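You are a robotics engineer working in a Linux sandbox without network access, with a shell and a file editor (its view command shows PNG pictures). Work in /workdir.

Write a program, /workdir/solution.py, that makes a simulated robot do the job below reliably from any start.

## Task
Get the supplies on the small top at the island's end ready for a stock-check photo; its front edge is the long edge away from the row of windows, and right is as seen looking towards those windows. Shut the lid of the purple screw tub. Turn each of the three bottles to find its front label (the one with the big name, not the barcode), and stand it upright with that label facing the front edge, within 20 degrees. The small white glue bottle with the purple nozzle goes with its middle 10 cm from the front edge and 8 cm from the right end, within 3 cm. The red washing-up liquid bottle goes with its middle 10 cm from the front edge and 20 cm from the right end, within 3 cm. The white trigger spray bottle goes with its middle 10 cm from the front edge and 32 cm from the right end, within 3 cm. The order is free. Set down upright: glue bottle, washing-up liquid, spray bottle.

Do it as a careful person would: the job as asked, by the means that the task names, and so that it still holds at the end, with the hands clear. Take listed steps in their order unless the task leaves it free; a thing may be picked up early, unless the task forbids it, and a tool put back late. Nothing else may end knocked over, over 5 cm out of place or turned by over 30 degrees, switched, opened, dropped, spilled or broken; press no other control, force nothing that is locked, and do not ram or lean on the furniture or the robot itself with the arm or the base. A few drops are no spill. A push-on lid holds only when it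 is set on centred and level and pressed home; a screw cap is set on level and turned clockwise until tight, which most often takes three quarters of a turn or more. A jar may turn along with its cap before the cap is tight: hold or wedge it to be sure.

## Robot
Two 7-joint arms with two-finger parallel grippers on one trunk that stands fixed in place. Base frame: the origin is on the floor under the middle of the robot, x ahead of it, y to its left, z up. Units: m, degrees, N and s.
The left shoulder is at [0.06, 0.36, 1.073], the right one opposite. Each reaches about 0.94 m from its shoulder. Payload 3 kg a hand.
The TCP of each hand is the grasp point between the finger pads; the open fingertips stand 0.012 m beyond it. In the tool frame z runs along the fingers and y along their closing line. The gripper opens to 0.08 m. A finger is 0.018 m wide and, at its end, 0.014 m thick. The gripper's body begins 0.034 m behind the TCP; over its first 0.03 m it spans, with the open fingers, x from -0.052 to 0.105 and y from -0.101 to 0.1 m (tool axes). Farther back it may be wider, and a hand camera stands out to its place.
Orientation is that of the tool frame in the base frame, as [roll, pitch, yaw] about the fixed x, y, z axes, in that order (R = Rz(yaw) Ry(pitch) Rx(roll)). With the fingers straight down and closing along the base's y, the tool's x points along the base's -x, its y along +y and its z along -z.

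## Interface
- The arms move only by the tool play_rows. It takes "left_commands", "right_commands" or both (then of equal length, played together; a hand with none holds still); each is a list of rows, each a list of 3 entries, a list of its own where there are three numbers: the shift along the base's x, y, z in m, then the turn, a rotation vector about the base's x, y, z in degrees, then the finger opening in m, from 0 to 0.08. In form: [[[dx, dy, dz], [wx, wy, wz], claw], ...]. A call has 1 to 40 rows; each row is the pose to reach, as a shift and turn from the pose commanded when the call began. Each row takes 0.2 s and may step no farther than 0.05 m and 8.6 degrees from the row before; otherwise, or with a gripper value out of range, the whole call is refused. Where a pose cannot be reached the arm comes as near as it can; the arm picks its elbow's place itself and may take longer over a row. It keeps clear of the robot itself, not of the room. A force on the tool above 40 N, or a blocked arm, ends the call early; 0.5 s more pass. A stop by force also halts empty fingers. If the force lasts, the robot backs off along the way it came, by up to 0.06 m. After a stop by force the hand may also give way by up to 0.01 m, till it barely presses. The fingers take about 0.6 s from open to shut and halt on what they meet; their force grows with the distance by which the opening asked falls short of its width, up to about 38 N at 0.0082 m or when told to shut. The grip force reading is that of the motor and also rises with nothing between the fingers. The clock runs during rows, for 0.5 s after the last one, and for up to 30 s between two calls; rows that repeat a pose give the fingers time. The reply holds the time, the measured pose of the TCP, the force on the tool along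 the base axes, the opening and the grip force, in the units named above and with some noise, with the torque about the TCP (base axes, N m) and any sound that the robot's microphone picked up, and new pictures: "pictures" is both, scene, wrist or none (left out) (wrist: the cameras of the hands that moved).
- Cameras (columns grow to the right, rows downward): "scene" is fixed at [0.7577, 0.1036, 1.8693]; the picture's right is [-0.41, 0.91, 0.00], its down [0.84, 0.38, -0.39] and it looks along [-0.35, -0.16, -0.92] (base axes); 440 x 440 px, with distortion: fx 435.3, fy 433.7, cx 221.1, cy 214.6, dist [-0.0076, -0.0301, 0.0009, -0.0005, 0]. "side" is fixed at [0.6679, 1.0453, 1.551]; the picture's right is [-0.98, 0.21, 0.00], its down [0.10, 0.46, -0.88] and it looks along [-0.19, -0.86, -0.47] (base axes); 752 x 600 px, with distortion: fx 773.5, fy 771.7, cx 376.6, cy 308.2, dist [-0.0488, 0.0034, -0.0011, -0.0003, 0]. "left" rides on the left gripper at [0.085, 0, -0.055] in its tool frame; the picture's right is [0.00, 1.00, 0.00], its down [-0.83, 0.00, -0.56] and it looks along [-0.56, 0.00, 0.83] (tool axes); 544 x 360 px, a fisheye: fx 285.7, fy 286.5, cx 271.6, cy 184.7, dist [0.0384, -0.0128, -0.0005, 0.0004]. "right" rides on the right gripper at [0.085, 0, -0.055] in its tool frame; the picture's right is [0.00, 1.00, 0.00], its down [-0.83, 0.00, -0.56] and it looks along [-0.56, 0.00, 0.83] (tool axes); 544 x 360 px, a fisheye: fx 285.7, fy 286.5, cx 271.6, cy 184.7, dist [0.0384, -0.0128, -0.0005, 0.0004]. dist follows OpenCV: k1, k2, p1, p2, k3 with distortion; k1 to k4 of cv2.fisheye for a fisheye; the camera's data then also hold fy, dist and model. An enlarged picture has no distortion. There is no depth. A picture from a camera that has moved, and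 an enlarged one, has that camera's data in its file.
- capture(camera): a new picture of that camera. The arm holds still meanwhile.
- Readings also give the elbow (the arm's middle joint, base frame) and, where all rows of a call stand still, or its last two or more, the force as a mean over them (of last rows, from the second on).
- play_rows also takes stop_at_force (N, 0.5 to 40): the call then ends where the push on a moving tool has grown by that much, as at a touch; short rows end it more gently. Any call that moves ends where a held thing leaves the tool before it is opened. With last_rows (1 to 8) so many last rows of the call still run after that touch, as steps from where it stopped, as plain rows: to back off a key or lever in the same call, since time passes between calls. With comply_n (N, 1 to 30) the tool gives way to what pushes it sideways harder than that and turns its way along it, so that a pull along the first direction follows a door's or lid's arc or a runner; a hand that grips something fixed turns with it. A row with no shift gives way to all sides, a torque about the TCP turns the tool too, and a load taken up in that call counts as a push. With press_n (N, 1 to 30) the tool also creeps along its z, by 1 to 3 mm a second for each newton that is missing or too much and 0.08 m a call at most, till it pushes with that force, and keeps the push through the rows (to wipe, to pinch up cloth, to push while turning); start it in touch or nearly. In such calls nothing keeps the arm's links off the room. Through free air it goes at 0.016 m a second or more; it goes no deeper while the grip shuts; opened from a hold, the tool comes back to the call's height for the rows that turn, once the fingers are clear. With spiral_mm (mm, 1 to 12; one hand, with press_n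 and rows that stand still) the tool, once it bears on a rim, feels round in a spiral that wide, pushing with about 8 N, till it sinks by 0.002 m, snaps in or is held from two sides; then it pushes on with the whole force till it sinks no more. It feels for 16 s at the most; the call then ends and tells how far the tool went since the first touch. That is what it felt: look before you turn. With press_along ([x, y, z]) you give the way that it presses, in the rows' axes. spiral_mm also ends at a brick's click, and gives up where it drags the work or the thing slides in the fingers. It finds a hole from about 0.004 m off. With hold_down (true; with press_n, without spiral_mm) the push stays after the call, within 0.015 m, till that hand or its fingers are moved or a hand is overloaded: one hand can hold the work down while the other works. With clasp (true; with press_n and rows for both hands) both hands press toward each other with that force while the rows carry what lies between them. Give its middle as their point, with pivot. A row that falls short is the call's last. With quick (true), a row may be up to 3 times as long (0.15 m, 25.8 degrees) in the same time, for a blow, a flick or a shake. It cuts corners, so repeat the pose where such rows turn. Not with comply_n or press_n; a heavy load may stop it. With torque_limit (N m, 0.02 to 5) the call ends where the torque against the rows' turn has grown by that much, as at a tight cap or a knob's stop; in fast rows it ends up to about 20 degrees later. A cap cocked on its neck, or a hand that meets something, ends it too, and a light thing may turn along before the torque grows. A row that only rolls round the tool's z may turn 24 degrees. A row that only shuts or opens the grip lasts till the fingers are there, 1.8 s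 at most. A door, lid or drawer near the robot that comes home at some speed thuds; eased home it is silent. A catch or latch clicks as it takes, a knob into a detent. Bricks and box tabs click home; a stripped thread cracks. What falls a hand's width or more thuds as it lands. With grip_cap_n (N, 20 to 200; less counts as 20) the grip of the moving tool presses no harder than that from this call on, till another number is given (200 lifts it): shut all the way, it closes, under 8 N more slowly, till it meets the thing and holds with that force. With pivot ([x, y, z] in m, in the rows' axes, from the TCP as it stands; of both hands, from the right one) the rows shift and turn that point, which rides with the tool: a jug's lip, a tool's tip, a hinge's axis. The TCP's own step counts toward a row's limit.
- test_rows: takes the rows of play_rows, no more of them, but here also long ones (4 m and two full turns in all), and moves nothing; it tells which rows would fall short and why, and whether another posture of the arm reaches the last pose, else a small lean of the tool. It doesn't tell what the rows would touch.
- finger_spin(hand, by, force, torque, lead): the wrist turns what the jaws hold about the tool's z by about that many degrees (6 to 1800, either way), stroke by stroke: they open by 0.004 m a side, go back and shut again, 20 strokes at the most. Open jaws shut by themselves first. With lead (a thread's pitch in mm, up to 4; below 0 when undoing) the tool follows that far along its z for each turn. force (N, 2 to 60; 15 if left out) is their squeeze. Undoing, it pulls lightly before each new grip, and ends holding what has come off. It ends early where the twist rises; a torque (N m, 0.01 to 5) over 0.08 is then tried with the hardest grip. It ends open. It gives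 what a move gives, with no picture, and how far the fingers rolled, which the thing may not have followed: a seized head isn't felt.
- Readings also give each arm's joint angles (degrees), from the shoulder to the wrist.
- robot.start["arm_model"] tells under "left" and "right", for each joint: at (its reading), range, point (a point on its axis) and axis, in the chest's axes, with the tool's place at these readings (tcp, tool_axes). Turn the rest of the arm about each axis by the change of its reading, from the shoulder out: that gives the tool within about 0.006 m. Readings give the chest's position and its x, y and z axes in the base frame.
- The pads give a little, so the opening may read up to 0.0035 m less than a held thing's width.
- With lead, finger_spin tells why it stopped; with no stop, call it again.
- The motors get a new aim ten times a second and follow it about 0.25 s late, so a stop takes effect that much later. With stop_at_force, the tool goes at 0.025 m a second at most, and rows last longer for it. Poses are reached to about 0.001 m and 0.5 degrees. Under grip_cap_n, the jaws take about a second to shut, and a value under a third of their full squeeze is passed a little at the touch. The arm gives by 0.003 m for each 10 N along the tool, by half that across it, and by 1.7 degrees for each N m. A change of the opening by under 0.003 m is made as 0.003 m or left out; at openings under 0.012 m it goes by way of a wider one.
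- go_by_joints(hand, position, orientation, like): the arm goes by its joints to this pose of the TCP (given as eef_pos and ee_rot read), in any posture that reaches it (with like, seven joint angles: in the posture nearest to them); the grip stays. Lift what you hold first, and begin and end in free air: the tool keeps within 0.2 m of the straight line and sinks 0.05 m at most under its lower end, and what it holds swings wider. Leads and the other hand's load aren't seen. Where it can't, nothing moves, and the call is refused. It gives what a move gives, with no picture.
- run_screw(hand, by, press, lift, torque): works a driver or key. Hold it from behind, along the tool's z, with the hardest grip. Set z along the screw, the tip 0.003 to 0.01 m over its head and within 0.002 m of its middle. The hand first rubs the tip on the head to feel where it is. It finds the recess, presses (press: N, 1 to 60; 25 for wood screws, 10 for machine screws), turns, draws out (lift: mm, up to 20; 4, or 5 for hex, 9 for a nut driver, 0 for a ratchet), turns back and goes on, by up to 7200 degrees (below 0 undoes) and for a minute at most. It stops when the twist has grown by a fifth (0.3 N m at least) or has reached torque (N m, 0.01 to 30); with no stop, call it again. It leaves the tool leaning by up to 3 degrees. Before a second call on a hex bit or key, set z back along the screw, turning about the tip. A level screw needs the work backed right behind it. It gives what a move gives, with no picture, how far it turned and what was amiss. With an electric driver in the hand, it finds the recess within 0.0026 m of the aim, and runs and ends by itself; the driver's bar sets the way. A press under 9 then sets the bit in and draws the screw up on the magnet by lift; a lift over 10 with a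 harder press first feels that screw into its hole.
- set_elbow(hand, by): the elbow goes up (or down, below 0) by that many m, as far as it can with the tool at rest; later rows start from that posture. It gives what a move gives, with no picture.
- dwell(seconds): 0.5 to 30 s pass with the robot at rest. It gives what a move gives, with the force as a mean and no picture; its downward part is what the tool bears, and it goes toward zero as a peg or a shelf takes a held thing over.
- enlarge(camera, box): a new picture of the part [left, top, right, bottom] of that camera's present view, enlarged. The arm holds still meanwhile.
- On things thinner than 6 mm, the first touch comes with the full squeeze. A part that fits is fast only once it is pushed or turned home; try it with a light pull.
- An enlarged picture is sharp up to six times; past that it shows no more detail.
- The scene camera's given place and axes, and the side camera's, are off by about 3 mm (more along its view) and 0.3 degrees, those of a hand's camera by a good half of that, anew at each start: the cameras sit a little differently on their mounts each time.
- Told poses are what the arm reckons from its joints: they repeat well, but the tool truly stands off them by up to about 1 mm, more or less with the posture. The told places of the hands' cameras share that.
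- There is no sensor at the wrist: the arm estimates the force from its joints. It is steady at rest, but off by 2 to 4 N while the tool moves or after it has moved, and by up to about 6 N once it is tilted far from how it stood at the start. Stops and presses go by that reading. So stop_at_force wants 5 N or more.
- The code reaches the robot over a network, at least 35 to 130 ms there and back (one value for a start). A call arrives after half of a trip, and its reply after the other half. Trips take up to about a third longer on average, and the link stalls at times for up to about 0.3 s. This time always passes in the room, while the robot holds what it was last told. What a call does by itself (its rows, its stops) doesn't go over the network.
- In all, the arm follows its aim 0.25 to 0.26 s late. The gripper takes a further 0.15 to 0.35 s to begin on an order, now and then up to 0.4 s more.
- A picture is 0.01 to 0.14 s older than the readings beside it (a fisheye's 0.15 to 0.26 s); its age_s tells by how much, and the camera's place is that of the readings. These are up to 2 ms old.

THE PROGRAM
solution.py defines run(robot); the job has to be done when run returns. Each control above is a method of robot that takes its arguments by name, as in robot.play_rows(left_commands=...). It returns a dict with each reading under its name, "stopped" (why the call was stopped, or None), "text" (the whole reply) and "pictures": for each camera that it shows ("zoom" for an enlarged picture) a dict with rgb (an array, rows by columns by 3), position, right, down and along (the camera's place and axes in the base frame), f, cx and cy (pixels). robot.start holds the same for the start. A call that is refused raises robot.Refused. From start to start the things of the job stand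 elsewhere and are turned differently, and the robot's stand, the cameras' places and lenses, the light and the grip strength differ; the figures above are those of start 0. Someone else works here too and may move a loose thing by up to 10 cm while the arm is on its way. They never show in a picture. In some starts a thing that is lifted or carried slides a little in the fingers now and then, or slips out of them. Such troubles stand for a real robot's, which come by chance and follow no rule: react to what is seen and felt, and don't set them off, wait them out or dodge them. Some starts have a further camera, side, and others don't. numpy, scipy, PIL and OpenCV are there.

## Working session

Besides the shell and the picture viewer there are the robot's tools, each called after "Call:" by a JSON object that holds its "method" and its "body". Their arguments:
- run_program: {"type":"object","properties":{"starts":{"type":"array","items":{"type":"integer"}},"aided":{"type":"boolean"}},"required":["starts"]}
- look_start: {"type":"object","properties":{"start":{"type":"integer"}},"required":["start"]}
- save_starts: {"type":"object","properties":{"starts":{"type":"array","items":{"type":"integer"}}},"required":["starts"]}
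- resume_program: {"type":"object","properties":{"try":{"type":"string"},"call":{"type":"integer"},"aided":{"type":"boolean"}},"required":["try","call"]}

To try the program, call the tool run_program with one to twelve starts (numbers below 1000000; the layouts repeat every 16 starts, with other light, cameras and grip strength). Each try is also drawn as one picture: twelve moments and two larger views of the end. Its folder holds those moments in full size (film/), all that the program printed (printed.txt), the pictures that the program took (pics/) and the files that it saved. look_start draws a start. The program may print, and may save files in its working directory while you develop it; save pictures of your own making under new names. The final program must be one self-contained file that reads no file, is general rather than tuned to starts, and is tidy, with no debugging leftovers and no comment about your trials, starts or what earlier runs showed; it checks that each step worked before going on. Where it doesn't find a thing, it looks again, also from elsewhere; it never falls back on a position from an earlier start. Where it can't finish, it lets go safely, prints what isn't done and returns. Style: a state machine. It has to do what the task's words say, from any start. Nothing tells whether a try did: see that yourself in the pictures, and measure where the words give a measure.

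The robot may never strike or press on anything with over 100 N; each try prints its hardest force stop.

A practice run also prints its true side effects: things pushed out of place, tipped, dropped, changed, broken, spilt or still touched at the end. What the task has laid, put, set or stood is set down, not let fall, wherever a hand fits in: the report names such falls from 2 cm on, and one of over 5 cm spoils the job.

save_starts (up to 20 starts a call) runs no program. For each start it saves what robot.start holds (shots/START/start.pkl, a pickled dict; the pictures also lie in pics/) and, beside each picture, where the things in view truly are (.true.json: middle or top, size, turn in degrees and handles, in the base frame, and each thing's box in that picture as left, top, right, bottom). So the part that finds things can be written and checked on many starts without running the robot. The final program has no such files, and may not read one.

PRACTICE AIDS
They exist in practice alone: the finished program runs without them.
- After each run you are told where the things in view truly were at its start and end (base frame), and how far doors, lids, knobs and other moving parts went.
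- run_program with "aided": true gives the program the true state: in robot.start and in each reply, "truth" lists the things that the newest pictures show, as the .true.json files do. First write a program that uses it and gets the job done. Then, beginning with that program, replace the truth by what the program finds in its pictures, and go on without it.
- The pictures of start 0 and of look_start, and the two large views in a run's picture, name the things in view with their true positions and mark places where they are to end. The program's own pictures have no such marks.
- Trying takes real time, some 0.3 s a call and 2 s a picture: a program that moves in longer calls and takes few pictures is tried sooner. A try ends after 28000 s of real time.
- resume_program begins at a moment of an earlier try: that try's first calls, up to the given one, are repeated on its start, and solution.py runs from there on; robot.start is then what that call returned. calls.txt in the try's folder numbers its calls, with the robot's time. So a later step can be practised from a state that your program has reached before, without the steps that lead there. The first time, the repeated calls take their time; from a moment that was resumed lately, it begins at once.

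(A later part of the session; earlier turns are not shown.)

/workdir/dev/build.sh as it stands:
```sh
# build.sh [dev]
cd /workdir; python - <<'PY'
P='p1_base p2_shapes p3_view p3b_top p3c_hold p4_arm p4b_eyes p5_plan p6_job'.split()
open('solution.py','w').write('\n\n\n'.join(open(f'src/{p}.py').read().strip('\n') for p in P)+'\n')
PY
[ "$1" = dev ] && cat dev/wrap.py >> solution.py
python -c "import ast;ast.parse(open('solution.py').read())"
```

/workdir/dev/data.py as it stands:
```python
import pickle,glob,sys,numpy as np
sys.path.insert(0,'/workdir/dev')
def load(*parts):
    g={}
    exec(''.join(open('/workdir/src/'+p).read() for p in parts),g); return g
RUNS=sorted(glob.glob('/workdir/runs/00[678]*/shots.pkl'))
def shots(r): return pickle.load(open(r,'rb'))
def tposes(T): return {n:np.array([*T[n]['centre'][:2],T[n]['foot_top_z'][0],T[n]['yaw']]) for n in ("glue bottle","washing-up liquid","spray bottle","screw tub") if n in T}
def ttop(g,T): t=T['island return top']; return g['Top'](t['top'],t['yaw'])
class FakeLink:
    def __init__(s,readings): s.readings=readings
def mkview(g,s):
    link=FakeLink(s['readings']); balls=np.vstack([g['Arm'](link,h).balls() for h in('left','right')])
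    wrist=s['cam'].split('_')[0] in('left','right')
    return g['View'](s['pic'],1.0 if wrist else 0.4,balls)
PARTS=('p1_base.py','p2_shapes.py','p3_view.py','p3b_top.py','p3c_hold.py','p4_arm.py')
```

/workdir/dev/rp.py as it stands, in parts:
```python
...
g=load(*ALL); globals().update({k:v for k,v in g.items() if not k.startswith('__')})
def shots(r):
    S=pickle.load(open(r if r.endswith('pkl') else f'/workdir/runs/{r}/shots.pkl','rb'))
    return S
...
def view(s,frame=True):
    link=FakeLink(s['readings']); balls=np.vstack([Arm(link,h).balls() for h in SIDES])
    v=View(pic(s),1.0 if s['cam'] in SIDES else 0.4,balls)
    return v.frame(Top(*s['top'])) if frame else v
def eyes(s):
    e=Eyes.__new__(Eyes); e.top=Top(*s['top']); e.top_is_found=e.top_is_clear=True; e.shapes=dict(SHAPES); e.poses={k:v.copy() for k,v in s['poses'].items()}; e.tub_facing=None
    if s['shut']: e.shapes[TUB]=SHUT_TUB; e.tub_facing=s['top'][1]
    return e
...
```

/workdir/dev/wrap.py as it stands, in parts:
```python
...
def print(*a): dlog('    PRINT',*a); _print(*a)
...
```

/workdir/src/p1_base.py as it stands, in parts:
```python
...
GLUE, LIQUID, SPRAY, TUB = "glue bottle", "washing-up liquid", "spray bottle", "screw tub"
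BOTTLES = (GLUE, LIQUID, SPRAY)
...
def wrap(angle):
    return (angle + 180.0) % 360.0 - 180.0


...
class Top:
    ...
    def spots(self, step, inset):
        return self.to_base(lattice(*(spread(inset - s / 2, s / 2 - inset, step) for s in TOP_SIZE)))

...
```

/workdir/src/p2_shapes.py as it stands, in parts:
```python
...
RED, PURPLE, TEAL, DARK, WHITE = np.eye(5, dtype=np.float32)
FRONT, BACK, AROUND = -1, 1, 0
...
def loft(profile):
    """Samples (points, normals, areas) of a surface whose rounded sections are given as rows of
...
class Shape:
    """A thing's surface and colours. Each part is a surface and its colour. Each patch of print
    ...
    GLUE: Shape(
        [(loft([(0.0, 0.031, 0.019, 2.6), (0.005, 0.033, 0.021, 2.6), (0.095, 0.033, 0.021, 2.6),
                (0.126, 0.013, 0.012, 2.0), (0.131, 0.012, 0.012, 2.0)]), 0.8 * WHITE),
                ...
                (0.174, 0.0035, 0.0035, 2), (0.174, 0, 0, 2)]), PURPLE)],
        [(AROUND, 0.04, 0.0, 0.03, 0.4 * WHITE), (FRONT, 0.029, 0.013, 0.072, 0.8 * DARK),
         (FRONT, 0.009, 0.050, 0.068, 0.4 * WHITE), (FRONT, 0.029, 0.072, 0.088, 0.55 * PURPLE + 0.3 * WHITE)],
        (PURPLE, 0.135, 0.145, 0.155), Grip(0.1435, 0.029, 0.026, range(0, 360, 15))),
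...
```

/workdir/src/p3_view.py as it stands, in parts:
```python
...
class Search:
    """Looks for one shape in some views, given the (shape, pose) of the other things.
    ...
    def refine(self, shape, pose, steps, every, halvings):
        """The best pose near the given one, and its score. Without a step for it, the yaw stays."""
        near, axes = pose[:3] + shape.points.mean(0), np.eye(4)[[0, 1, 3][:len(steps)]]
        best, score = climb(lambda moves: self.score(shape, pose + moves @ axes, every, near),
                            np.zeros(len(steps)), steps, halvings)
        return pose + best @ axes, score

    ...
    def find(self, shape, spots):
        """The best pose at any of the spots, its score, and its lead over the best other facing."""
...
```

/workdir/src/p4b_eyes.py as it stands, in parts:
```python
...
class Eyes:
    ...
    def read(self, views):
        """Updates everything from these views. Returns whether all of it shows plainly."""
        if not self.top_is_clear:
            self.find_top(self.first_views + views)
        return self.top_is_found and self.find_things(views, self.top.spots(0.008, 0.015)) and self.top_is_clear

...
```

```bash
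cd /workdir; cat > dev/t_yaw2.py <<'E'
from rp import *
import os, multiprocessing as mp
def glue(hw=0.029,a=0.033,b=0.021,n=2.6,dark=0.8,white=0.8,low=0.4,back=None,band=(0.55,0.3)):
    return Shape(
        [(loft([(0.0, a-.002, b-.002, n), (0.005, a, b, n), (0.095, a, b, n),
                (0.126, 0.013, 0.012, 2.0), (0.131, 0.012, 0.012, 2.0)]), white * WHITE),
         (loft([(0.131, 0.0145, 0.0145, 2), (0.146, 0.0145, 0.0145, 2), (0.150, 0.008, 0.008, 2),
                (0.174, 0.0035, 0.0035, 2), (0.174, 0, 0, 2)]), PURPLE)],
        [(AROUND, 0.04, 0.0, 0.03, low * WHITE), (FRONT, hw, 0.013, 0.072, dark * DARK),
         (FRONT, 0.009, 0.050, 0.068, 0.4 * WHITE), (FRONT, hw, 0.072, 0.088, band[0] * PURPLE + band[1] * WHITE)],
        (PURPLE, 0.135, 0.145, 0.155))
VAR=eval(sys.argv[1]); SH=[glue(**v) for v in VAR]
def surveys(S):
    k=0
    while k<len(S):
        if S[k]['tag']=='survey':
            j=k
            while j<len(S) and S[j]['tag']=='survey': j+=1
            grp=S[k:j]; n=len({x['cam'] for x in grp})
            # the viewpoint pictures and the last round
            last=grp[-n:]; first=[x for i,x in enumerate(grp[:-n]) if i%(n+1)==0]
            yield first+last
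            k=j
        else: k+=1
def one(r):
    S=shots(r); out=[]
    for grp in surveys(S):
        T=grp[-1]['truth']
        if not all(n in T for n in (*BOTTLES,TUB)): continue
        e=eyes(grp[-1]); V=[view(x) for x in grp]
        P={n:np.array([*T[n]['centre'][:2],0.87,T[n]['yaw']]) for n in (*BOTTLES,TUB)}
        se=Search(V,[(e.shapes[n],P[n]) for n in P if n!=GLUE]); row=[wrap(P[GLUE][3]-grp[-1]['top'][1])]
        for sh in SH:
            p=P[GLUE]+[0.001,-0.001,0,-6*(-1)**len(out)]
            p,_=se.refine(sh,p,(0.004,0.004,8.0),3,1); p,_=se.refine(sh,p,(0.002,0.002,4.0),2,2)
            row.append(wrap(p[3]-P[GLUE][3]))
        out.append(row)
    return out
if __name__=='__main__':
    runs=[os.path.basename(x) for x in sorted(glob.glob('/workdir/runs/01[0124]_*'))]
    R=np.array(sum(mp.Pool(2).map(one,runs),[])); g=np.abs(R[:,0])<20; print(len(R),g.sum())
    for k,v in enumerate(VAR):
        a=R[:,k+1]; print(f"{str(v):50s} start: mean {a[~g].mean():5.1f} rms {np.sqrt((a[~g]**2).mean()):4.1f} max {np.abs(a[~g]).max():4.0f} | goal: mean {a[g].mean():5.1f} rms {np.sqrt((a[g]**2).mean()):4.1f} max {np.abs(a[g]).max():4.0f}")
E
time dev/py dev/t_yaw2.py "[{},dict(hw=.026),dict(hw=.0275),dict(hw=.030),dict(hw=.031),dict(hw=.032),dict(a=.031,hw=.027),dict(a=.035,hw=.031),dict(b=.019),dict(b=.023),dict(n=2.2),dict(n=3.2),dict(dark=.5),dict(white=.5),dict(white=1.0),dict(low=0.1),dict(low=.8)]"
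```

```text
124 88
{}                                                 start: mean   3.4 rms  4.6 max    8 | goal: mean   1.8 rms  3.6 max   11
{'hw': 0.026}                                      start: mean   3.6 rms  9.0 max   14 | goal: mean  -6.4 rms  8.1 max   14
{'hw': 0.0275}                                     start: mean  -0.1 rms  5.3 max   12 | goal: mean  -5.3 rms  7.3 max   13
{'hw': 0.03}                                       start: mean   3.4 rms  4.6 max    8 | goal: mean   1.8 rms  3.6 max   11
{'hw': 0.031}                                      start: mean   0.1 rms  3.4 max    8 | goal: mean   1.1 rms  3.2 max   10
{'hw': 0.032}                                      start: mean   2.9 rms  6.1 max   14 | goal: mean   6.1 rms  6.9 max   12
{'a': 0.031, 'hw': 0.027}                          start: mean   4.6 rms  6.6 max   13 | goal: mean  -1.5 rms  4.3 max   10
{'a': 0.035, 'hw': 0.031}                          start: mean   2.4 rms  3.6 max    8 | goal: mean   4.5 rms  5.5 max   17
{'b': 0.019}                                       start: mean   4.1 rms  5.4 max   10 | goal: mean   1.0 rms  3.5 max   10
{'b': 0.023}                                       start: mean   2.5 rms  4.4 max    8 | goal: mean   1.0 rms  3.5 max   14
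{'n': 2.2}                                         start: mean   4.0 rms  5.4 max   10 | goal: mean   0.6 rms  3.0 max   10
{'n': 3.2}                                         start: mean  -0.9 rms  5.5 max   13 | goal: mean  -4.0 rms  6.2 max   11
{'dark': 0.5}                                      start: mean   4.0 rms  5.6 max   12 | goal: mean   0.7 rms  2.9 max    7
{'white': 0.5}                                     start: mean   2.1 rms  4.3 max    8 | goal: mean   2.4 rms  4.2 max   16
{'white': 1.0}                                     start: mean   3.5 rms  5.1 max   11 | goal: mean   1.6 rms  3.3 max   10
{'low': 0.1}                                       start: mean   3.4 rms  4.8 max    8 | goal: mean   1.9 rms  3.6 max   11
{'low': 0.8}                                       start: mean   3.8 rms  4.9 max    9 | goal: mean   1.9 rms  3.6 max   11
real	1m59.883s
user	3m16.156s
sys	0m2.154s
```

```bash
cd /workdir; time dev/py dev/t_yaw2.py "[dict(hw=.031),dict(hw=.031,dark=.65),dict(hw=.031,dark=.5),dict(hw=.0305,dark=.5),dict(hw=.031,dark=.35),dict(hw=.031,dark=.6,b=.022),dict(hw=.031,dark=.6,b=.020),dict(hw=.031,dark=.6,n=2.8),dict(hw=.031,dark=.6,n=2.4),dict(hw=.031,dark=.6,white=1.0),dict(hw=.031,dark=.6,white=.6),dict(hw=.031,dark=.6,a=.034),dict(hw=.031,dark=.6,band=(.4,.2)),dict(hw=.031,dark=.6,band=(.7,.2))]"
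```

```text
124 88
{'hw': 0.031}                                      start: mean   0.1 rms  3.4 max    8 | goal: mean   1.1 rms  3.2 max   10
{'hw': 0.031, 'dark': 0.65}                        start: mean   0.2 rms  3.2 max    8 | goal: mean   0.6 rms  2.8 max    9
{'hw': 0.031, 'dark': 0.5}                         start: mean   0.8 rms  3.6 max    8 | goal: mean   0.1 rms  2.8 max    6
{'hw': 0.0305, 'dark': 0.5}                        start: mean   0.8 rms  3.6 max    8 | goal: mean   0.1 rms  2.8 max    6
{'hw': 0.031, 'dark': 0.35}                        start: mean   0.8 rms  3.8 max    8 | goal: mean  -0.6 rms  3.5 max   15
{'hw': 0.031, 'dark': 0.6, 'b': 0.022}             start: mean   0.1 rms  3.3 max    6 | goal: mean   0.1 rms  2.6 max    7
{'hw': 0.031, 'dark': 0.6, 'b': 0.02}              start: mean   0.4 rms  4.0 max    8 | goal: mean   0.3 rms  3.7 max   21
{'hw': 0.031, 'dark': 0.6, 'n': 2.8}               start: mean  -0.1 rms  3.4 max    7 | goal: mean   0.6 rms  2.7 max    7
{'hw': 0.031, 'dark': 0.6, 'n': 2.4}               start: mean   3.5 rms  6.6 max   15 | goal: mean   4.3 rms  5.8 max   14
{'hw': 0.031, 'dark': 0.6, 'white': 1.0}           start: mean   0.9 rms  3.8 max    8 | goal: mean   0.4 rms  2.9 max   10
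{'hw': 0.031, 'dark': 0.6, 'white': 0.6}           start: mean   0.0 rms  3.7 max    9 | goal: mean   0.6 rms  3.0 max   10
{'hw': 0.031, 'dark': 0.6, 'a': 0.034}             start: mean   3.0 rms  4.6 max   11 | goal: mean   2.3 rms  3.8 max   11
{'hw': 0.031, 'dark': 0.6, 'band': (0.4, 0.2)}     start: mean   0.3 rms  3.2 max    8 | goal: mean   0.2 rms  2.7 max    6
{'hw': 0.031, 'dark': 0.6, 'band': (0.7, 0.2)}     start: mean   0.4 rms  3.5 max    8 | goal: mean   0.6 rms  2.9 max   10
real	1m37.598s
user	2m37.419s
sys	0m2.282s
```

```bash
cd /workdir; cat > dev/t_yaw3.py <<'E'
import sys; sys.argv=[sys.argv[0],"[{},dict(hw=.031,dark=.6,b=.022),dict(hw=.031,dark=.7,b=.022)]"]
from t_yaw2 import *
def one(r):
    S=shots(r); out=[]
    for grp in surveys(S):
        T=grp[-1]['truth']
        if not all(n in T for n in (*BOTTLES,TUB)): continue
        e=eyes(grp[-1]); V=[view(x) for x in grp]
        P={n:np.array([*T[n]['centre'][:2],0.87,T[n]['yaw']]) for n in (*BOTTLES,TUB)}
        se=Search(V,[(e.shapes[n],P[n]) for n in P if n!=GLUE]); row=[]
        for sh in SH:
            p,sc,lead=se.find(sh,e.top.spots(0.008,0.015))
            row.append([wrap(p[3]-P[GLUE][3]),np.hypot(*(p-P[GLUE])[:2])*1e3,lead*1e4])
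        out.append(row)
    return out
if __name__=='__main__':
    runs=[os.path.basename(x) for x in sorted(glob.glob('/workdir/runs/01[0124]_*'))]
    R=np.array(sum(mp.Pool(2).map(one,runs),[]))
    for k,v in enumerate(VAR):
        a=R[:,k]; print(v,'yaw mean %.1f rms %.1f'%(a[:,0].mean(),np.sqrt((a[:,0]**2).mean())),np.sort(np.abs(a[:,0]))[-5:].round(),'pos max',a[:,1].max().round(1),'lead',np.sort(a[:,2])[:6].round(1),np.median(a[:,2]).round(1))
E
time dev/py dev/t_yaw3.py
```

```text
{} yaw mean 2.4 rms 4.0 [ 8.  9. 10. 14. 14.] pos max 5.0 lead [ 9.  10.2 11.  11.  11.5 11.9] 34.7
{'hw': 0.031, 'dark': 0.6, 'b': 0.022} yaw mean 0.2 rms 3.1 [7. 7. 7. 9. 9.] pos max 5.2 lead [ 8.8  9.5  9.5 11.4 12.1 12.2] 29.1
{'hw': 0.031, 'dark': 0.7, 'b': 0.022} yaw mean 0.5 rms 2.9 [6. 6. 6. 7. 9.] pos max 5.1 lead [ 8.7 10.5 10.7 10.8 10.9 10.9] 31.3
real	1m6.339s
user	1m46.200s
sys	0m1.845s
```

```bash
cd /workdir; python - <<'PY'
p='src/p2_shapes.py'
s=open(p).read()
for old,new in [("(0.0, 0.031, 0.019, 2.6), (0.005, 0.033, 0.021, 2.6), (0.095, 0.033, 0.021, 2.6)","(0.0, 0.031, 0.020, 2.6), (0.005, 0.033, 0.022, 2.6), (0.095, 0.033, 0.022, 2.6)"),
 ("(FRONT, 0.029, 0.013, 0.072, 0.8 * DARK)","(FRONT, 0.031, 0.013, 0.072, 0.7 * DARK)"),
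 ("(FRONT, 0.029, 0.072, 0.088, 0.55 * PURPLE","(FRONT, 0.031, 0.072, 0.088, 0.55 * PURPLE")]:
    assert s.count(old)==1; s=s.replace(old,new)
open(p,'w').write(s)
PY
sh dev/build.sh dev
```

```text
(no output)
```

Call:
{"method": "run_program", "body": {"starts": [115,111,101,109], "aided": true}}

```text
start 115: the program ran to its end; ended at 220 s after 204 calls; force stops 0; side effects: none; picture: runs/019_start115/film.png
truly, at the start (base frame, m): screw tub lid middle [0.742, 0.161, 0.987], turned to 105.0 degrees (shut 0.0, open 115.0); glue bottle middle [0.484, -0.218, 0.957], turned -61.0 degrees; island return top top [0.59, -0.032, 0.87], turned -135.0 degrees; washing-up liquid middle [0.593, -0.129, 0.982], turned 174.0 degrees; spray bottle middle [0.705, -0.042, 1.005], turned -15.0 degrees; spray bottle trigger middle [0.67, -0.033, 1.095], turned to -0.0 degrees (shut 0.0, open 20.0); screw tub middle [0.701, 0.12, 0.905], turned -135.0 degrees
truly, at the end (base frame, m): screw tub lid middle [0.7, 0.119, 0.942], turned to -0.0 degrees (shut 0.0, open 115.0); glue bottle middle [0.424, -0.147, 0.957], turned -135.0 degrees; island return top top [0.59, -0.032, 0.87], turned -135.0 degrees; washing-up liquid middle [0.503, -0.06, 0.983], turned -132.0 degrees; spray bottle middle [0.591, 0.025, 1.005], turned -135.0 degrees
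truly, parts that move: screw tub lid turns from 0 (shut) to 115 (open) degrees: 105 at the start, -0 to 105 on the way, -0 at the end; spray bottle trigger turns from 0 (shut) to 20 (open) degrees: -0 at the start, -0 to -0 on the way, -0 at the end
The lid is shut and all three bottles are in place.

start 111: the program ran to its end; ended at 273 s after 285 calls; force stops 0; side effects: none; picture: runs/019_start111/film.png
truly, at the start (base frame, m): screw tub lid middle [0.768, 0.146, 0.987], turned to 105.0 degrees (shut 0.0, open 115.0); glue bottle middle [0.52, -0.239, 0.957], turned -48.0 degrees; island return top top [0.59, -0.103, 0.87], turned -135.0 degrees; washing-up liquid middle [0.677, -0.109, 0.982], turned 147.0 degrees; spray bottle middle [0.81, 0.015, 1.005], turned -15.0 degrees; spray bottle trigger middle [0.775, 0.025, 1.095], turned to -0.0 degrees (shut 0.0, open 20.0); screw tub middle [0.726, 0.104, 0.905], turned -135.0 degrees
truly, at the end (base frame, m): screw tub lid middle [0.725, 0.103, 0.942], turned to -0.0 degrees (shut 0.0, open 115.0); glue bottle middle [0.426, -0.218, 0.958], turned -140.0 degrees; island return top top [0.59, -0.103, 0.87], turned -135.0 degrees; washing-up liquid middle [0.505, -0.135, 0.983], turned -138.0 degrees; spray bottle middle [0.594, -0.046, 1.005], turned -135.0 degrees
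truly, parts that move: screw tub lid turns from 0 (shut) to 115 (open) degrees: 105 at the start, -0 to 105 on the way, -0 at the end; spray bottle trigger turns from 0 (shut) to 20 (open) degrees: -0 at the start, -0 to -0 on the way, -0 at the end
The glue bottle does not sit in the fingers as it did.
The lid is shut and all three bottles are in place.

start 101: the program ran to its end; ended at 276 s after 237 calls; force stops 0; side effects: none; picture: runs/019_start101/film.png
truly, at the start (base frame, m): screw tub lid middle [0.595, 0.167, 0.987], turned to 105.0 degrees (shut 0.0, open 115.0); glue bottle middle [0.377, -0.261, 0.957], turned 61.0 degrees; island return top top [0.484, -0.068, 0.87], turned -135.0 degrees; washing-up liquid middle [0.483, -0.158, 0.982], turned -125.0 degrees; spray bottle middle [0.596, -0.026, 1.005], turned -15.0 degrees; spray bottle trigger middle [0.56, -0.017, 1.095], turned to -0.0 degrees (shut 0.0, open 20.0); screw tub middle [0.554, 0.125, 0.905], turned -135.0 degrees
truly, at the end (base frame, m): screw tub lid middle [0.554, 0.124, 0.942], turned to -0.0 degrees (shut 0.0, open 115.0); glue bottle middle [0.316, -0.184, 0.958], turned -139.0 degrees; island return top top [0.484, -0.068, 0.87], turned -135.0 degrees; washing-up liquid middle [0.401, -0.099, 0.983], turned -139.0 degrees; spray bottle middle [0.488, -0.008, 1.005], turned -135.0 degrees
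truly, parts that move: screw tub lid turns from 0 (shut) to 115 (open) degrees: 105 at the start, -0 to 105 on the way, -0 at the end; spray bottle trigger turns from 0 (shut) to 20 (open) degrees: -0 at the start, -0 to -0 on the way, -0 at the end
The lid is shut and all three bottles are in place.

start 109: the program ran to its end; ended at 247 s after 229 calls; force stops 0; side effects: none; picture: runs/019_start109/film.png
truly, at the start (base frame, m): screw tub lid middle [0.744, 0.192, 0.987], turned to 105.0 degrees (shut 0.0, open 115.0); glue bottle middle [0.503, -0.248, 0.957], turned -29.0 degrees; island return top top [0.59, -0.033, 0.87], turned -135.0 degrees; washing-up liquid middle [0.652, -0.057, 0.982], turned -88.0 degrees; spray bottle middle [0.759, 0.001, 1.005], turned -15.0 degrees; spray bottle trigger middle [0.724, 0.011, 1.095], turned to -0.0 degrees (shut 0.0, open 20.0); screw tub middle [0.702, 0.151, 0.905], turned -135.0 degrees
truly, at the end (base frame, m): screw tub lid middle [0.701, 0.15, 0.942], turned to -0.0 degrees (shut 0.0, open 115.0); glue bottle middle [0.423, -0.145, 0.958], turned -136.0 degrees; island return top top [0.59, -0.033, 0.87], turned -135.0 degrees; washing-up liquid middle [0.509, -0.061, 0.983], turned -136.0 degrees; spray bottle middle [0.593, 0.027, 1.005], turned -135.0 degrees
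truly, parts that move: screw tub lid turns from 0 (shut) to 115 (open) degrees: 105 at the start, -0 to 105 on the way, -0 at the end; spray bottle trigger turns from 0 (shut) to 20 (open) degrees: -0 at the start, -0 to -0 on the way, -0 at the end
The lid is shut and all three bottles are in place.
```

```bash
cd /workdir; grep -n -B14 -A34 "PRINT The glue" runs/019_start111/log.txt | grep -v "SHIFT [ws]" | cut -c1-170; grep -h press_lid runs/019_*/log.txt | cut -c1-330
```

```text
26- 30   41.4 grip       r n2 [0.5237, -0.2394, 1.0134] [-180, 0, -142] F [0.2, -0.5, 0.3] op 0.0801 0.0 q [12, -8, 3, 136, 0, 51, -24]  
27- 31   43.2 grip       r n3 [0.5235, -0.2393, 1.0139] [180, 0, -142] F [1.6, -0.7, -0.2] op 0.0294 21.4 q [12, -8, 3, 136, 0, 51, -24]  
28-        TRUTH glue bottle [0.521, -0.24, 0.958] yaw -48.0 tilt 1 
29- 33   44.5 carry      r n3 [0.5228, -0.2399, 1.0251] [180, 0, -142] F [2.6, -1.3, -2.4] op 0.0294 21.8 q [12, -9, 3, 136, 0, 53, -24]  
30-        TRUTH glue bottle [0.52, -0.241, 0.969] yaw -48.0 tilt 1 
31-    HOLD slide 0 lean [0. 0.] score 1.42
35- 38   48.2 carry      r n8 [0.4993, -0.235, 1.0262] [-180, 0, -166] F [1.3, -0.7, 1.9] op 0.0285 17.9 q [10, -13, 6, 140, 2, 52, 1]  
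36-        TRUTH glue bottle [0.501, -0.235, 0.958] yaw -67.0 tilt 1 
37-    HOLD slide 9 lean [ 5. -2.] score 0.99
38:    PRINT The glue bottle does not sit in the fingers as it did.
39-    HOLD slide 9 lean [ 5. -2.] score 0.99
40- 44   50.6 regrip     r n5 [0.4997, -0.2355, 1.0262] [180, 0, -166] F [1.4, -2.0, 0.2] op 0.0285 18.3 q [10, -13, 6, 140, 2, 52, 1]  stopped in row 5 (right hand): the
41-        TRUTH glue bottle [0.501, -0.236, 0.958] yaw -67.0 tilt 0 
42- 45   52.4 regrip     r n3 [0.4997, -0.2355, 1.0263] [180, 0, -166] F [2.4, -1.1, -0.1] op 0.0795 0.0 q [10, -13, 6, 140, 2, 52, 1]  
43- 46   53.9 regrip     r n5 [0.4999, -0.2357, 1.0383] [180, 0, -166] F [1.1, -0.3, 2.1] op 0.0795 0.0 q [10, -14, 6, 139, 2, 54, 0]  
44-    SHIFT glue  6 [4mm 6d] *
48- 51   56.9 grip       r n7 [0.5039, -0.2386, 1.0132] [-180, 0, -166] F [1.6, -0.5, 1.2] op 0.0795 0.0 q [10, -11, 6, 140, 1, 51, 1]  
49-    SHIFT glue  1 [5mm 6d] *
53- 56   58.9 grip       r n2 [0.5049, -0.2393, 1.0131] [180, 0, -166] F [0.0, 0.8, 0.8] op 0.0795 0.1 q [10, -11, 5, 140, 1, 51, 0]  
54- 57   60.9 grip       r n3 [0.5048, -0.2392, 1.0131] [180, 0, -166] F [0.4, 0.8, 0.7] op 0.0294 21.7 q [10, -11, 5, 140, 1, 51, 0]  
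55-        TRUTH glue bottle [0.502, -0.239, 0.958] yaw -67.0 tilt 1 
56- 59   62.6 carry      r n5 [0.5041, -0.2398, 1.026] [180, 0, -166] F [0.6, -0.9, -3.8] op 0.0291 22.2 q [10, -12, 5, 139, 1, 53, 0]  
57-        TRUTH glue bottle [0.502, -0.239, 0.971] yaw -67.0 tilt 1 
58-    HOLD slide 0 lean [0. 0.] score 1.47
62- 64   64.6 carry      r n2 [0.4986, -0.2357, 1.0258] [180, 0, -166] F [2.8, 0.2, -3.3] op 0.0291 21.4 q [10, -13, 6, 140, 2, 52, 1]  
63-        TRUTH glue bottle [0.496, -0.235, 0.971] yaw -67.0 tilt 1 
64-        TRUTH glue bottle [0.496, -0.235, 0.971] yaw -67.0 tilt 2 
65-        TRUTH glue bottle [0.496, -0.235, 0.971] yaw -67.0 tilt 1 
66-    HOLD slide 0 lean [0. 0.] score 1.47
70- 69   67.7 carry      r n8 [0.4744, -0.2306, 1.0246] [-180, 0, 169] F [2.7, -0.1, -2.5] op 0.0291 21.4 q [8, -16, 9, 144, 3, 53, 26]  
71-        TRUTH glue bottle [0.472, -0.229, 0.97] yaw -92.0 tilt 1 
72-    HOLD slide 0 lean [0. 0.] score 1.34
 39   88.2 press_lid  l n38 [0.527, 0.1041, 0.9554] [180, 0, 70] F [-0.9, -0.7, 1.7] op 0.0 24.1 q [36, 6, -7, 129, 1, 44, -82] click stopped in row 18 (left hand): the force on the tool changed by as much as was asked; the commanded pose now lies on the row's line, as far along as the tool got
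154  172.6 press_lid  l n39 [0.6803, 0.1283, 0.9567] [-180, 12, 134] F [-1.7, 0.3, 1.3] op 0.0 30.3 q [32, 22, -13, 109, 16, 39, -37] click stopped in row 14 (left hand): the force on the tool changed by as much as was asked; the commanded pose now lies on the row's line, as far along as the tool got
185  186.4 press_lid  l n21 [0.6992, 0.0824, 0.9582] [-180, 24, 133] F [0.2, 0.3, 1.8] op 0.0 32.0 q [36, 25, -14, 108, 33, 28, -49] click stopped in row 19 (left hand): the force on the tool changed by as much as was asked; the commanded pose now lies on the row's line, as far along as the tool got
139  153.8 press_lid  l n38 [0.6804, 0.0969, 0.9561] [-180, 12, 137] F [1.1, -0.2, 2.3] op 0.0 23.8 q [42, 25, -21, 106, 21, 40, -35] click stopped in row 18 (left hand): the force on the tool changed by as much as was asked; the commanded pose now lies on the row's line, as far along as the tool got
```

```bash
cd /workdir; sh dev/build.sh; cp solution.py dev/solution_v2.py; grep -n "dlog\|DEV\|truth\|pickle\|open(" solution.py; awk 'length>120' solution.py | wc -l
cat src/p3b_top.py src/p3c_hold.py src/p5_plan.py
```

```text
0


class OutlineSearch:
    """Looks for the top: a rectangle of wood with the things on it. Seen across it, its edges
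    stand out against the floor, as does the rail that runs on from its left end. The island lies
    off its front left corner, which tells the front from the back."""
    # In the top's frame. Each edge runs with the wood on its left.
    BACK_EDGE = np.array([(0.26, 0.137, 0), (-0.26, 0.137, 0)])
    RIGHT_END = np.array([(0.2765, -0.125, 0), (0.2765, 0.125, 0)])
    FRONT_EDGE = np.array([(0.04, -0.137, 0), (0.26, -0.137, 0)])
    RAIL = np.array([(-0.31, 0.11, 0), (-0.55, 0.11, 0)])
    EDGES = BACK_EDGE, RIGHT_END, FRONT_EDGE, RAIL
    ISLAND = lattice(spread(-0.55, -0.33, 0.06), spread(-0.36, -0.16, 0.06), [0.0])

    def __init__(self, views, things):
        self.views, self.places = views, np.array([pose[:3] for _, pose in things])
        self.layers = [np.dstack([view.wood, layers[..., -1]])
                       for view, layers in zip(views, Search(views, things).layers)]

    def wood(self, points):
        """For each view: the share of wood at the points, and its weight. Steep views count most."""
        for view, layers in zip(self.views, self.layers):
            found, distances, inside = view.lookup(layers, points)
            steepness = (view.place[2] - WORKTOP_HEIGHT) / distances
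            yield found[..., 0], view.trust * steepness ** 4 * (inside & (distances < found[..., 1]))

    def contrast(self, poses, edge, bands, spacing):
        """For each pose: the length of the edge that has wood within and none without, and the
        length that is in sight."""
        points = placed(subdivide(edge, spacing), poses)
        out = about_z(poses[:, 3]) @ np.cross(unit(edge[1] - edge[0]), UP)
        offsets = np.multiply.outer(np.outer([-1, 1], bands), out[:, None])
        shown, in_sight = 0.0, 1e-6
        for view, (wood, weight) in zip(self.views, self.wood(points + offsets)):
            across = ramp(np.sum(unit(points - view.place) * out[:, None], -1), -0.1, 0.03)
            weight = weight.min(0) * across * spacing / len(bands)
            shown, in_sight = shown + np.sum(weight * (wood[0] - wood[1]), (0, 2)), in_sight + weight.sum((0, 2))
        return shown, in_sight

    def island(self, poses):
        """For each pose: the share of wood where the island should be."""
        wood, weight = np.moveaxis(list(self.wood(placed(self.ISLAND, poses))), 1, 0)
        return np.sum(wood * weight, (0, 2)) / (weight.sum((0, 2)) + 0.3)

    def score(self, tries, bands, spacing=0.012):
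        poses = np.insert(tries, 2, WORKTOP_HEIGHT, axis=1)
        return sum(self.contrast(poses, edge, bands, spacing)[0] for edge in self.EDGES) * (0.3 + self.island(poses))

    def refine(self, guess):
        for bands, steps in (((0.008, 0.016), (0.008, 0.008, 2.0)), ((0.002, 0.004, 0.007), (0.002, 0.002, 0.5))):
            guess, score = climb(lambda tries: self.score(tries, bands), guess, steps, 2)
        return guess, score

    def is_clear(self, top):
        """Whether the back edge, the right end and the island all show plainly."""
        pose = np.array([[*top.middle, top.yaw]])
        (back, back_in_sight), (right, right_in_sight) = (
            np.ravel(self.contrast(pose, edge, (0.004, 0.008), 0.012)) for edge in (self.BACK_EDGE, self.RIGHT_END))
        return (back > 0.45 * max(back_in_sight, 0.25) and right > 0.35 * max(right_in_sight, 0.14)
                and self.island(pose)[0] > self.island(pose + [0, 0, 0, 180])[0] + 0.25)

    def find(self):
        """The top that fits best, or None if the things can't all stand on one."""
        x, y = self.places[:, :2].mean(0)
        tries = lattice(x + spread(-0.24, 0.24, 0.02), y + spread(-0.24, 0.24, 0.02), np.arange(-180, 180, 6.0))
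        offsets = (self.places - np.insert(tries[:, :2], 2, 0, axis=1)[:, None]) @ about_z(tries[:, 2])
        tries = tries[np.all(np.abs(offsets[..., :2]) < TOP_SIZE / 2 - 0.005, axis=(1, 2))]
        if not len(tries):
            return None
        scores, fits = np.concatenate([self.score(part, (0.015, 0.03), 0.05) for part in in_batches(tries, 1000)]), []
        for _ in range(4):
            guess = tries[np.argmax(scores)]
            fits.append(self.refine(guess))
            scores[np.all(np.abs(wrap(tries - guess)) < [0.05, 0.05, 15], axis=1)] = -np.inf
        x, y, yaw = max(fits, key=lambda fit: fit[1])[0]
        return Top([x, y, WORKTOP_HEIGHT], yaw)


class Hold:
    """The edges of a bottle as the hand's camera saw them when the fingers had shut on it. As long
    as it sits fast they stay on the same pixels; if not, they tell how it has moved."""

    def __init__(self, view, shape, pose, hand):
        self.view, self.pose, self.hand, self.height = view, pose, hand, hand[2] - pose[2]
        points = placed(shape.points, pose)
        nearest, edges = view.nearest_of(np.insert(points, 3, 0.004, axis=1)), view.edges(1.0)
        strength = edges[..., 0] + edges[..., 2]
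        free = ~ndimage.binary_dilation(np.isfinite(view.robot_depth), iterations=3)
        ridges = (strength > 1.3) & (strength >= 0.8 * ndimage.maximum_filter(strength, 3))
        rows, columns = np.nonzero((nearest >= 0) & free & ridges)
        if len(rows) < 60:
            raise Trouble("the bottle does not show in the hand's picture")
        rows, columns = (np.take(k, np.linspace(0, len(k) - 1, 300).astype(int)) for k in (rows, columns))
        self.points = points[nearest[rows, columns]]
        self.offsets = np.array([columns, rows]) - view.project(self.points)[:2]
        self.across = edges[rows, columns] / strength[rows, columns, None] * [1, 2, 1]

    def bottle(self, hand):
        """Where the bottle is if it has gone along with the hand."""
        return self.pose + (hand - self.hand)[:4]

    def score(self, edges, tries):
        """For each try (slide, shift of the foot in x and y, twist): how well the edges show."""
        slide, x, y, twist = tries.T
        turns = Rotation.from_rotvec(np.stack([y / self.height, -x / self.height, np.radians(twist)], -1)).as_matrix()
        points = (self.points - self.hand[:3] - slide[:, None, None] * UP) @ np.swapaxes(turns, 1, 2) + self.hand[:3]
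        columns, rows = (self.view.project(points)[:2] + self.offsets[:, None]).astype(np.float32)
        response = np.einsum("pnk,nk->pn", cv2.remap(edges, columns, rows, cv2.INTER_LINEAR), self.across)
        return np.sqrt(np.clip(response, 0, 2.5)).mean(1) - np.linalg.norm(tries * [3, 1.5, 1.5, 0.006], axis=1)

    def change(self, view, hand):
        """How far the bottle has slid down, how far its foot has swung aside, and how well it shows."""
        blurred, sharp = view.edges(2.5), view.edges(1.0)
        tries = lattice(spread(0, 0.027, 0.003), spread(-0.048, 0.048, 0.006), spread(-0.048, 0.048, 0.006), [0.0])
        scores = np.concatenate([self.score(blurred, part) for part in in_batches(tries, 500)])
        starts = [np.zeros(4), *tries[np.argsort(-scores)[:4]]]
        best, score = max((climb(lambda tries: self.score(sharp, tries), start, (0.0015, 0.003, 0.003, 2.0), 1)
                           for start in starts), key=lambda fit: fit[1])
        return best[0], about_z(hand[3] - self.hand[3])[:2, :2] @ best[1:3], score

# ---------------------------------------------------------------------------------- planning

LIFT, HOVER, TRAVEL_HEIGHT = 0.012, 0.075, 0.33
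LEAST_GAP, AMPLE_GAP = 0.012, 0.035
CHECK_STEP = np.array([0.015, 0.015, 0.015, 8.0, 8.0])

# `poses` are the hand's: for a carry from the grip to the release, for the lid along its swing.
Plan = namedtuple("Plan", "merit name arm poses")


def parking_pose(arm, top, cameras):
    """A pose well to the side, from which the hand's camera sees the top and the arm hides it from
    none of the cameras at these places."""
    sights = np.concatenate([np.linspace(top.middle, place, 30) for place in cameras])
    options = []
    for swing, reach, height in itertools.product((75, 60, 90, 105), (0.42, 0.34), (0.25, 0.18)):
        place = arm.shoulder + reach * level(bearing(top.middle - arm.shoulder) + swing * arm.sense) + height * UP
        pose = arm.viewpoint(place, top.middle + 0.14 * UP)
        hand, wrist = on_tool(np.array([[0, 0, -0.06], [0, 0, -0.22]]), pose)
        body = np.array([hand, wrist, (wrist + arm.shoulder + UPPER_ARM * UP) / 2])
        gap = min(np.linalg.norm(body[:, None] - sights, axis=-1).min(), 0.22)
        options.append(((arm.slack(pose) > 0) + gap - 0.0005 * abs(swing - 72) + 0.05 * (reach + height), pose))
    return max(options, key=lambda option: option[0])[1]


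def viewpoints(arms, top):
    """Each (arm, pose) from which a hand's camera sees the top from another side, the front first."""
    visited = []
    for side in (-90, -40, -140, 0, 90, 180):
        options = []
        for arm, turn, distance in itertools.product(arms, spread(-45, 45, 15), (0.32, 0.27, 0.2, 0.1)):
            away = level(top.yaw + side + turn)
            place = top.middle + distance * away + 0.5 * UP
            pose = arm.viewpoint(place, top.middle + 0.16 * UP - 0.04 * away)
            if arm.slack(pose) > 0.01 and all(np.linalg.norm(place - other) > 0.1 for other in visited):
                strain = abs(np.linalg.norm(pose[:2] - arm.shoulder[:2]) - 0.4)
                options.append((0.05 * strain - distance * np.cos(np.radians(turn)), arm, pose, place))
        for _, arm, pose, place in sorted(options, key=lambda option: option[0])[:4]:
            if arm.can_follow([pose]):
                visited.append(place)
                yield arm, pose
                break


class Space:
    """Distances to the nearest obstacle, up to a little more than an ample gap."""
    CELL, FAR = 0.005, 0.05

    def __init__(self, obstacles):
        points = np.concatenate(obstacles)
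        self.low = points.min(0) - self.FAR
        cells = np.rint((points - self.low) / self.CELL).astype(int)
        free = np.ones(cells.max(0) + int(self.FAR / self.CELL) + 1, bool)
        free[tuple(cells.T)] = False
        self.field = np.minimum(ndimage.distance_transform_edt(free) * self.CELL, self.FAR)

    def gap(self, points):
        """The least distance within each set of points."""
        cells = np.clip(np.rint((points - self.low) / self.CELL).astype(int), 0, np.array(self.field.shape) - 1)
        return self.field[cells[..., 0], cells[..., 1], cells[..., 2]].min(-1)


class Planner:
    """Chooses hand, grip and way for a step, given where everything stands."""

    def __init__(self, arms, top, shapes, poses):
        self.arms, self.top, self.shapes, self.poses = arms, top, dict(shapes), dict(poses)
        self.spaces = {}

    def space(self, without):
        if without not in self.spaces:
            obstacles = [placed(self.shapes[name].points, pose) for name, pose in self.poses.items() if name != without]
            self.spaces[without] = Space(obstacles or [self.top.middle[None]])
        return self.spaces[without]

    def overhead(self, pose):
        """The pose at travelling height above a hover pose."""
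        lowest = on_tool(HAND_BODY, pose)[:, 2].min() - pose[2]
        return raised(pose, max(0.0, self.top.height + TRAVEL_HEIGHT + max(0.0, -lowest) - pose[2]))

    def way_out(self, pose):
        hover = backed_off(pose, HOVER)
        return [pose, hover, self.overhead(hover)]

    def hand_gap(self, arm, waypoints, space):
        """The least gap that the hand keeps along the waypoints; below zero if out of reach."""
        poses = subdivide(waypoints, CHECK_STEP)
        slack = arm.slack(poses).min()
        if slack < 0:
            return slack
        return min(space.gap(on_tool(OPEN_HAND, poses)).min(), LEAST_GAP + slack, AMPLE_GAP)

    @staticmethod
    def grip_height(shape, heading, tilt):
        """The shape's own grip height, raised as far as a tilted hand needs to clear its top."""
        for height in shape.grip.height + np.arange(0, 0.012, 0.001):
            x, _, z = ((shape.points - height * UP) @ tool_axes(np.array([0, 0, 0, heading, tilt]))).T
            if not np.any((z < -0.0308) & (np.abs(x) < 0.024)):
                break
        return height

    def grips(self, name):
        """Every (gap, arm, pose) with which a hand can come down on the bottle and take it."""
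        shape, pose = SHAPES[name], self.poses[name]
        for turn, tilt in itertools.product(shape.grip.headings, (0, 15, -15, 27, 38)):
            position = pose[:3] + UP * self.grip_height(shape, turn, tilt)
            for arm in self.arms:
                grip = np.array([*position, arm.headings(position, pose[3] + turn), tilt])
                gap = self.hand_gap(arm, self.way_out(grip), self.space(name))
                if gap >= LEAST_GAP:
                    yield gap, arm, grip

    def routes(self, name, end):
        """Every (cost, gap, waypoints) by which the bottle itself gets to the end pose, low over
        the top: straight, or by way of a spot where it is turned."""
        start, space, hull = self.poses[name], self.space(name), SHAPES[name].hull
        spots = [start[:3], end[:3], *self.top.spots(0.045, 0.05)]
        found = []
        for route in [[start, end]] + [[start, [*s, start[3]], [*s, end[3]], end] for s in spots]:
            route = np.array(route)
            gap = min(space.gap(placed(hull, subdivide(route, CHECK_STEP[:4]))).min(), AMPLE_GAP)
            if gap >= min(LEAST_GAP, space.gap(placed(hull, start))):
                cost = 0.02 * np.linalg.norm(np.diff(route[:, :3], axis=0), axis=1).sum() + 0.0005 * len(route)
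                found.append((cost, gap, route))
        return sorted(found, key=lambda route: route[0] - route[1])

    def carries(self, name, ends):
        """Plans, best first, that carry the bottle to any of the end poses. The hand has room to
        let go and back off all along the way."""
        start, space = self.poses[name], self.space(name)
        options = []
        for (gap, arm, grip), end in itertools.product(list(self.grips(name)), ends):
            release = grip + np.append(end - start, 0)
            gap = min(gap, self.hand_gap(arm, self.way_out(release), space))
            if gap >= LEAST_GAP:
                reach = np.linalg.norm(grip[:2] - arm.shoulder[:2])
                options.append((-0.0004 * abs(grip[4]) - 0.00002 * abs(end[3] - start[3]) - 0.01 * reach,
                                gap, arm, grip, end))
        plans, routes = [], {}
        for worth, end_gap, arm, grip, end in sorted(options, key=lambda option: -option[0] - option[1]):
            if len(plans) >= 4 and plans[3].merit > worth + end_gap - 0.008:
                break
            if tuple(end) not in routes:
                routes[tuple(end)] = self.routes(name, end)
            best = None
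            for cost, gap, route in routes[tuple(end)]:
                if best and best.merit >= worth + min(gap, end_gap) - cost:
                    continue
                poses = grip + np.pad(route - start, ((0, 0), (0, 1)))
                hand_gap = min(self.hand_gap(arm, backed_off(poses, by), space) for by in spread(0, HOVER, 0.025))
                merit = worth + min(gap, end_gap, hand_gap) - cost
                if hand_gap >= LEAST_GAP and (best is None or merit > best.merit):
                    best = Plan(merit, name, arm, poses)
            if best:
                plans = sorted(plans + [best], key=lambda plan: -plan.merit)
        return plans

    def to_goal(self, name, offsets):
        """Plans that bring the bottle to its goal, or that far beside it, turned either way round."""
        start, goal = self.poses[name], self.top.goal(name)
        turn = wrap(goal[3] - start[3])
        return self.carries(name, [np.array([*(goal[:3] + self.top.axes[:, :2] @ offset), start[3] + by])
                                   for offset in offsets for by in (turn, turn - np.copysign(360, turn))])

    def lid_swings(self):
        """Plans, best first, for the shut fingers to swing the lid over from behind."""
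        tub = self.poses[TUB]
        swing = LID_HINGE + np.array([(-0.062, 0, 0.076), (0.0, 0, 0.080), (0.035, 0, 0.072), (0.060, 0, 0.050),
                                      (0.074, 0, 0.028), (0.078, 0, 0.012)])
        plans = []
        for arm, turn, tilt in itertools.product(self.arms, np.arange(0, 360, 30.0), (0, 12, -12, 24, -24)):
            heading = arm.headings(tub[:3], tub[3] + turn)
            poses = np.array([[*point, heading, tilt] for point in placed(swing, tub)])
            waypoints = [*self.way_out(poses[0])[::-1], *poses[1:-1], *self.way_out(poses[-1])]
            gap = self.hand_gap(arm, waypoints, self.space(TUB))
            if gap >= LEAST_GAP:
                reach = np.linalg.norm(tub[:2] - arm.shoulder[:2])
                plans.append(Plan(gap - 0.0004 * abs(tilt) - 0.01 * reach - 0.002 * (turn % 180 != 0), TUB, arm, poses))
        return sorted(plans, key=lambda plan: -plan.merit)

    def plans(self, name):
        return self.lid_swings() if name == TUB else self.to_goal(name, [(0.0, 0.0)])

    def with_bottle_at(self, name, pose):
        """The planner for the same top with the bottle elsewhere, or gone if the pose is None."""
        poses = {**self.poses, name: pose}
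        return Planner(self.arms, self.top, self.shapes, {k: p for k, p in poses.items() if p is not None})

    def free_poses(self, name):
        """Poses at which the bottle would stand well clear of the rest, the least bother first."""
        start = self.poses[name]
        spots = np.vstack([start[:3], self.top.goal(name)[:3], self.top.spots(0.05, 0.055)])
        poses = np.vstack([np.insert(spots, 3, start[3] + turn, axis=1) for turn in (0, 50, -50, 100, -100)])
        poses = poses[self.space(name).gap(placed(SHAPES[name].hull, poses)) > 0.025]
        bother = np.linalg.norm((poses - start) * [1, 1, 1, 0.0015], axis=1)
        return poses[np.argsort(bother)][np.sort(bother) > 0.04]

    def detours(self, wanted):
        """Each (plan, name) that shifts or turns a bottle so that this wanted step becomes possible."""
        movable = [name for name in BOTTLES if name in self.poses and any(self.grips(name))]
        pairs = [(mover, name) for name, mover in itertools.product(wanted, movable)
                 if mover == name or self.with_bottle_at(mover, None).plans(name)]
        ends = {mover: self.free_poses(mover) for mover in movable}
        for k, (mover, name) in itertools.product(range(80), pairs):
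            if k < len(ends[mover]):
                plans = self.carries(mover, [ends[mover][k]])
                if plans and self.with_bottle_at(mover, ends[mover][k]).plans(name):
                    yield plans[0], name
```

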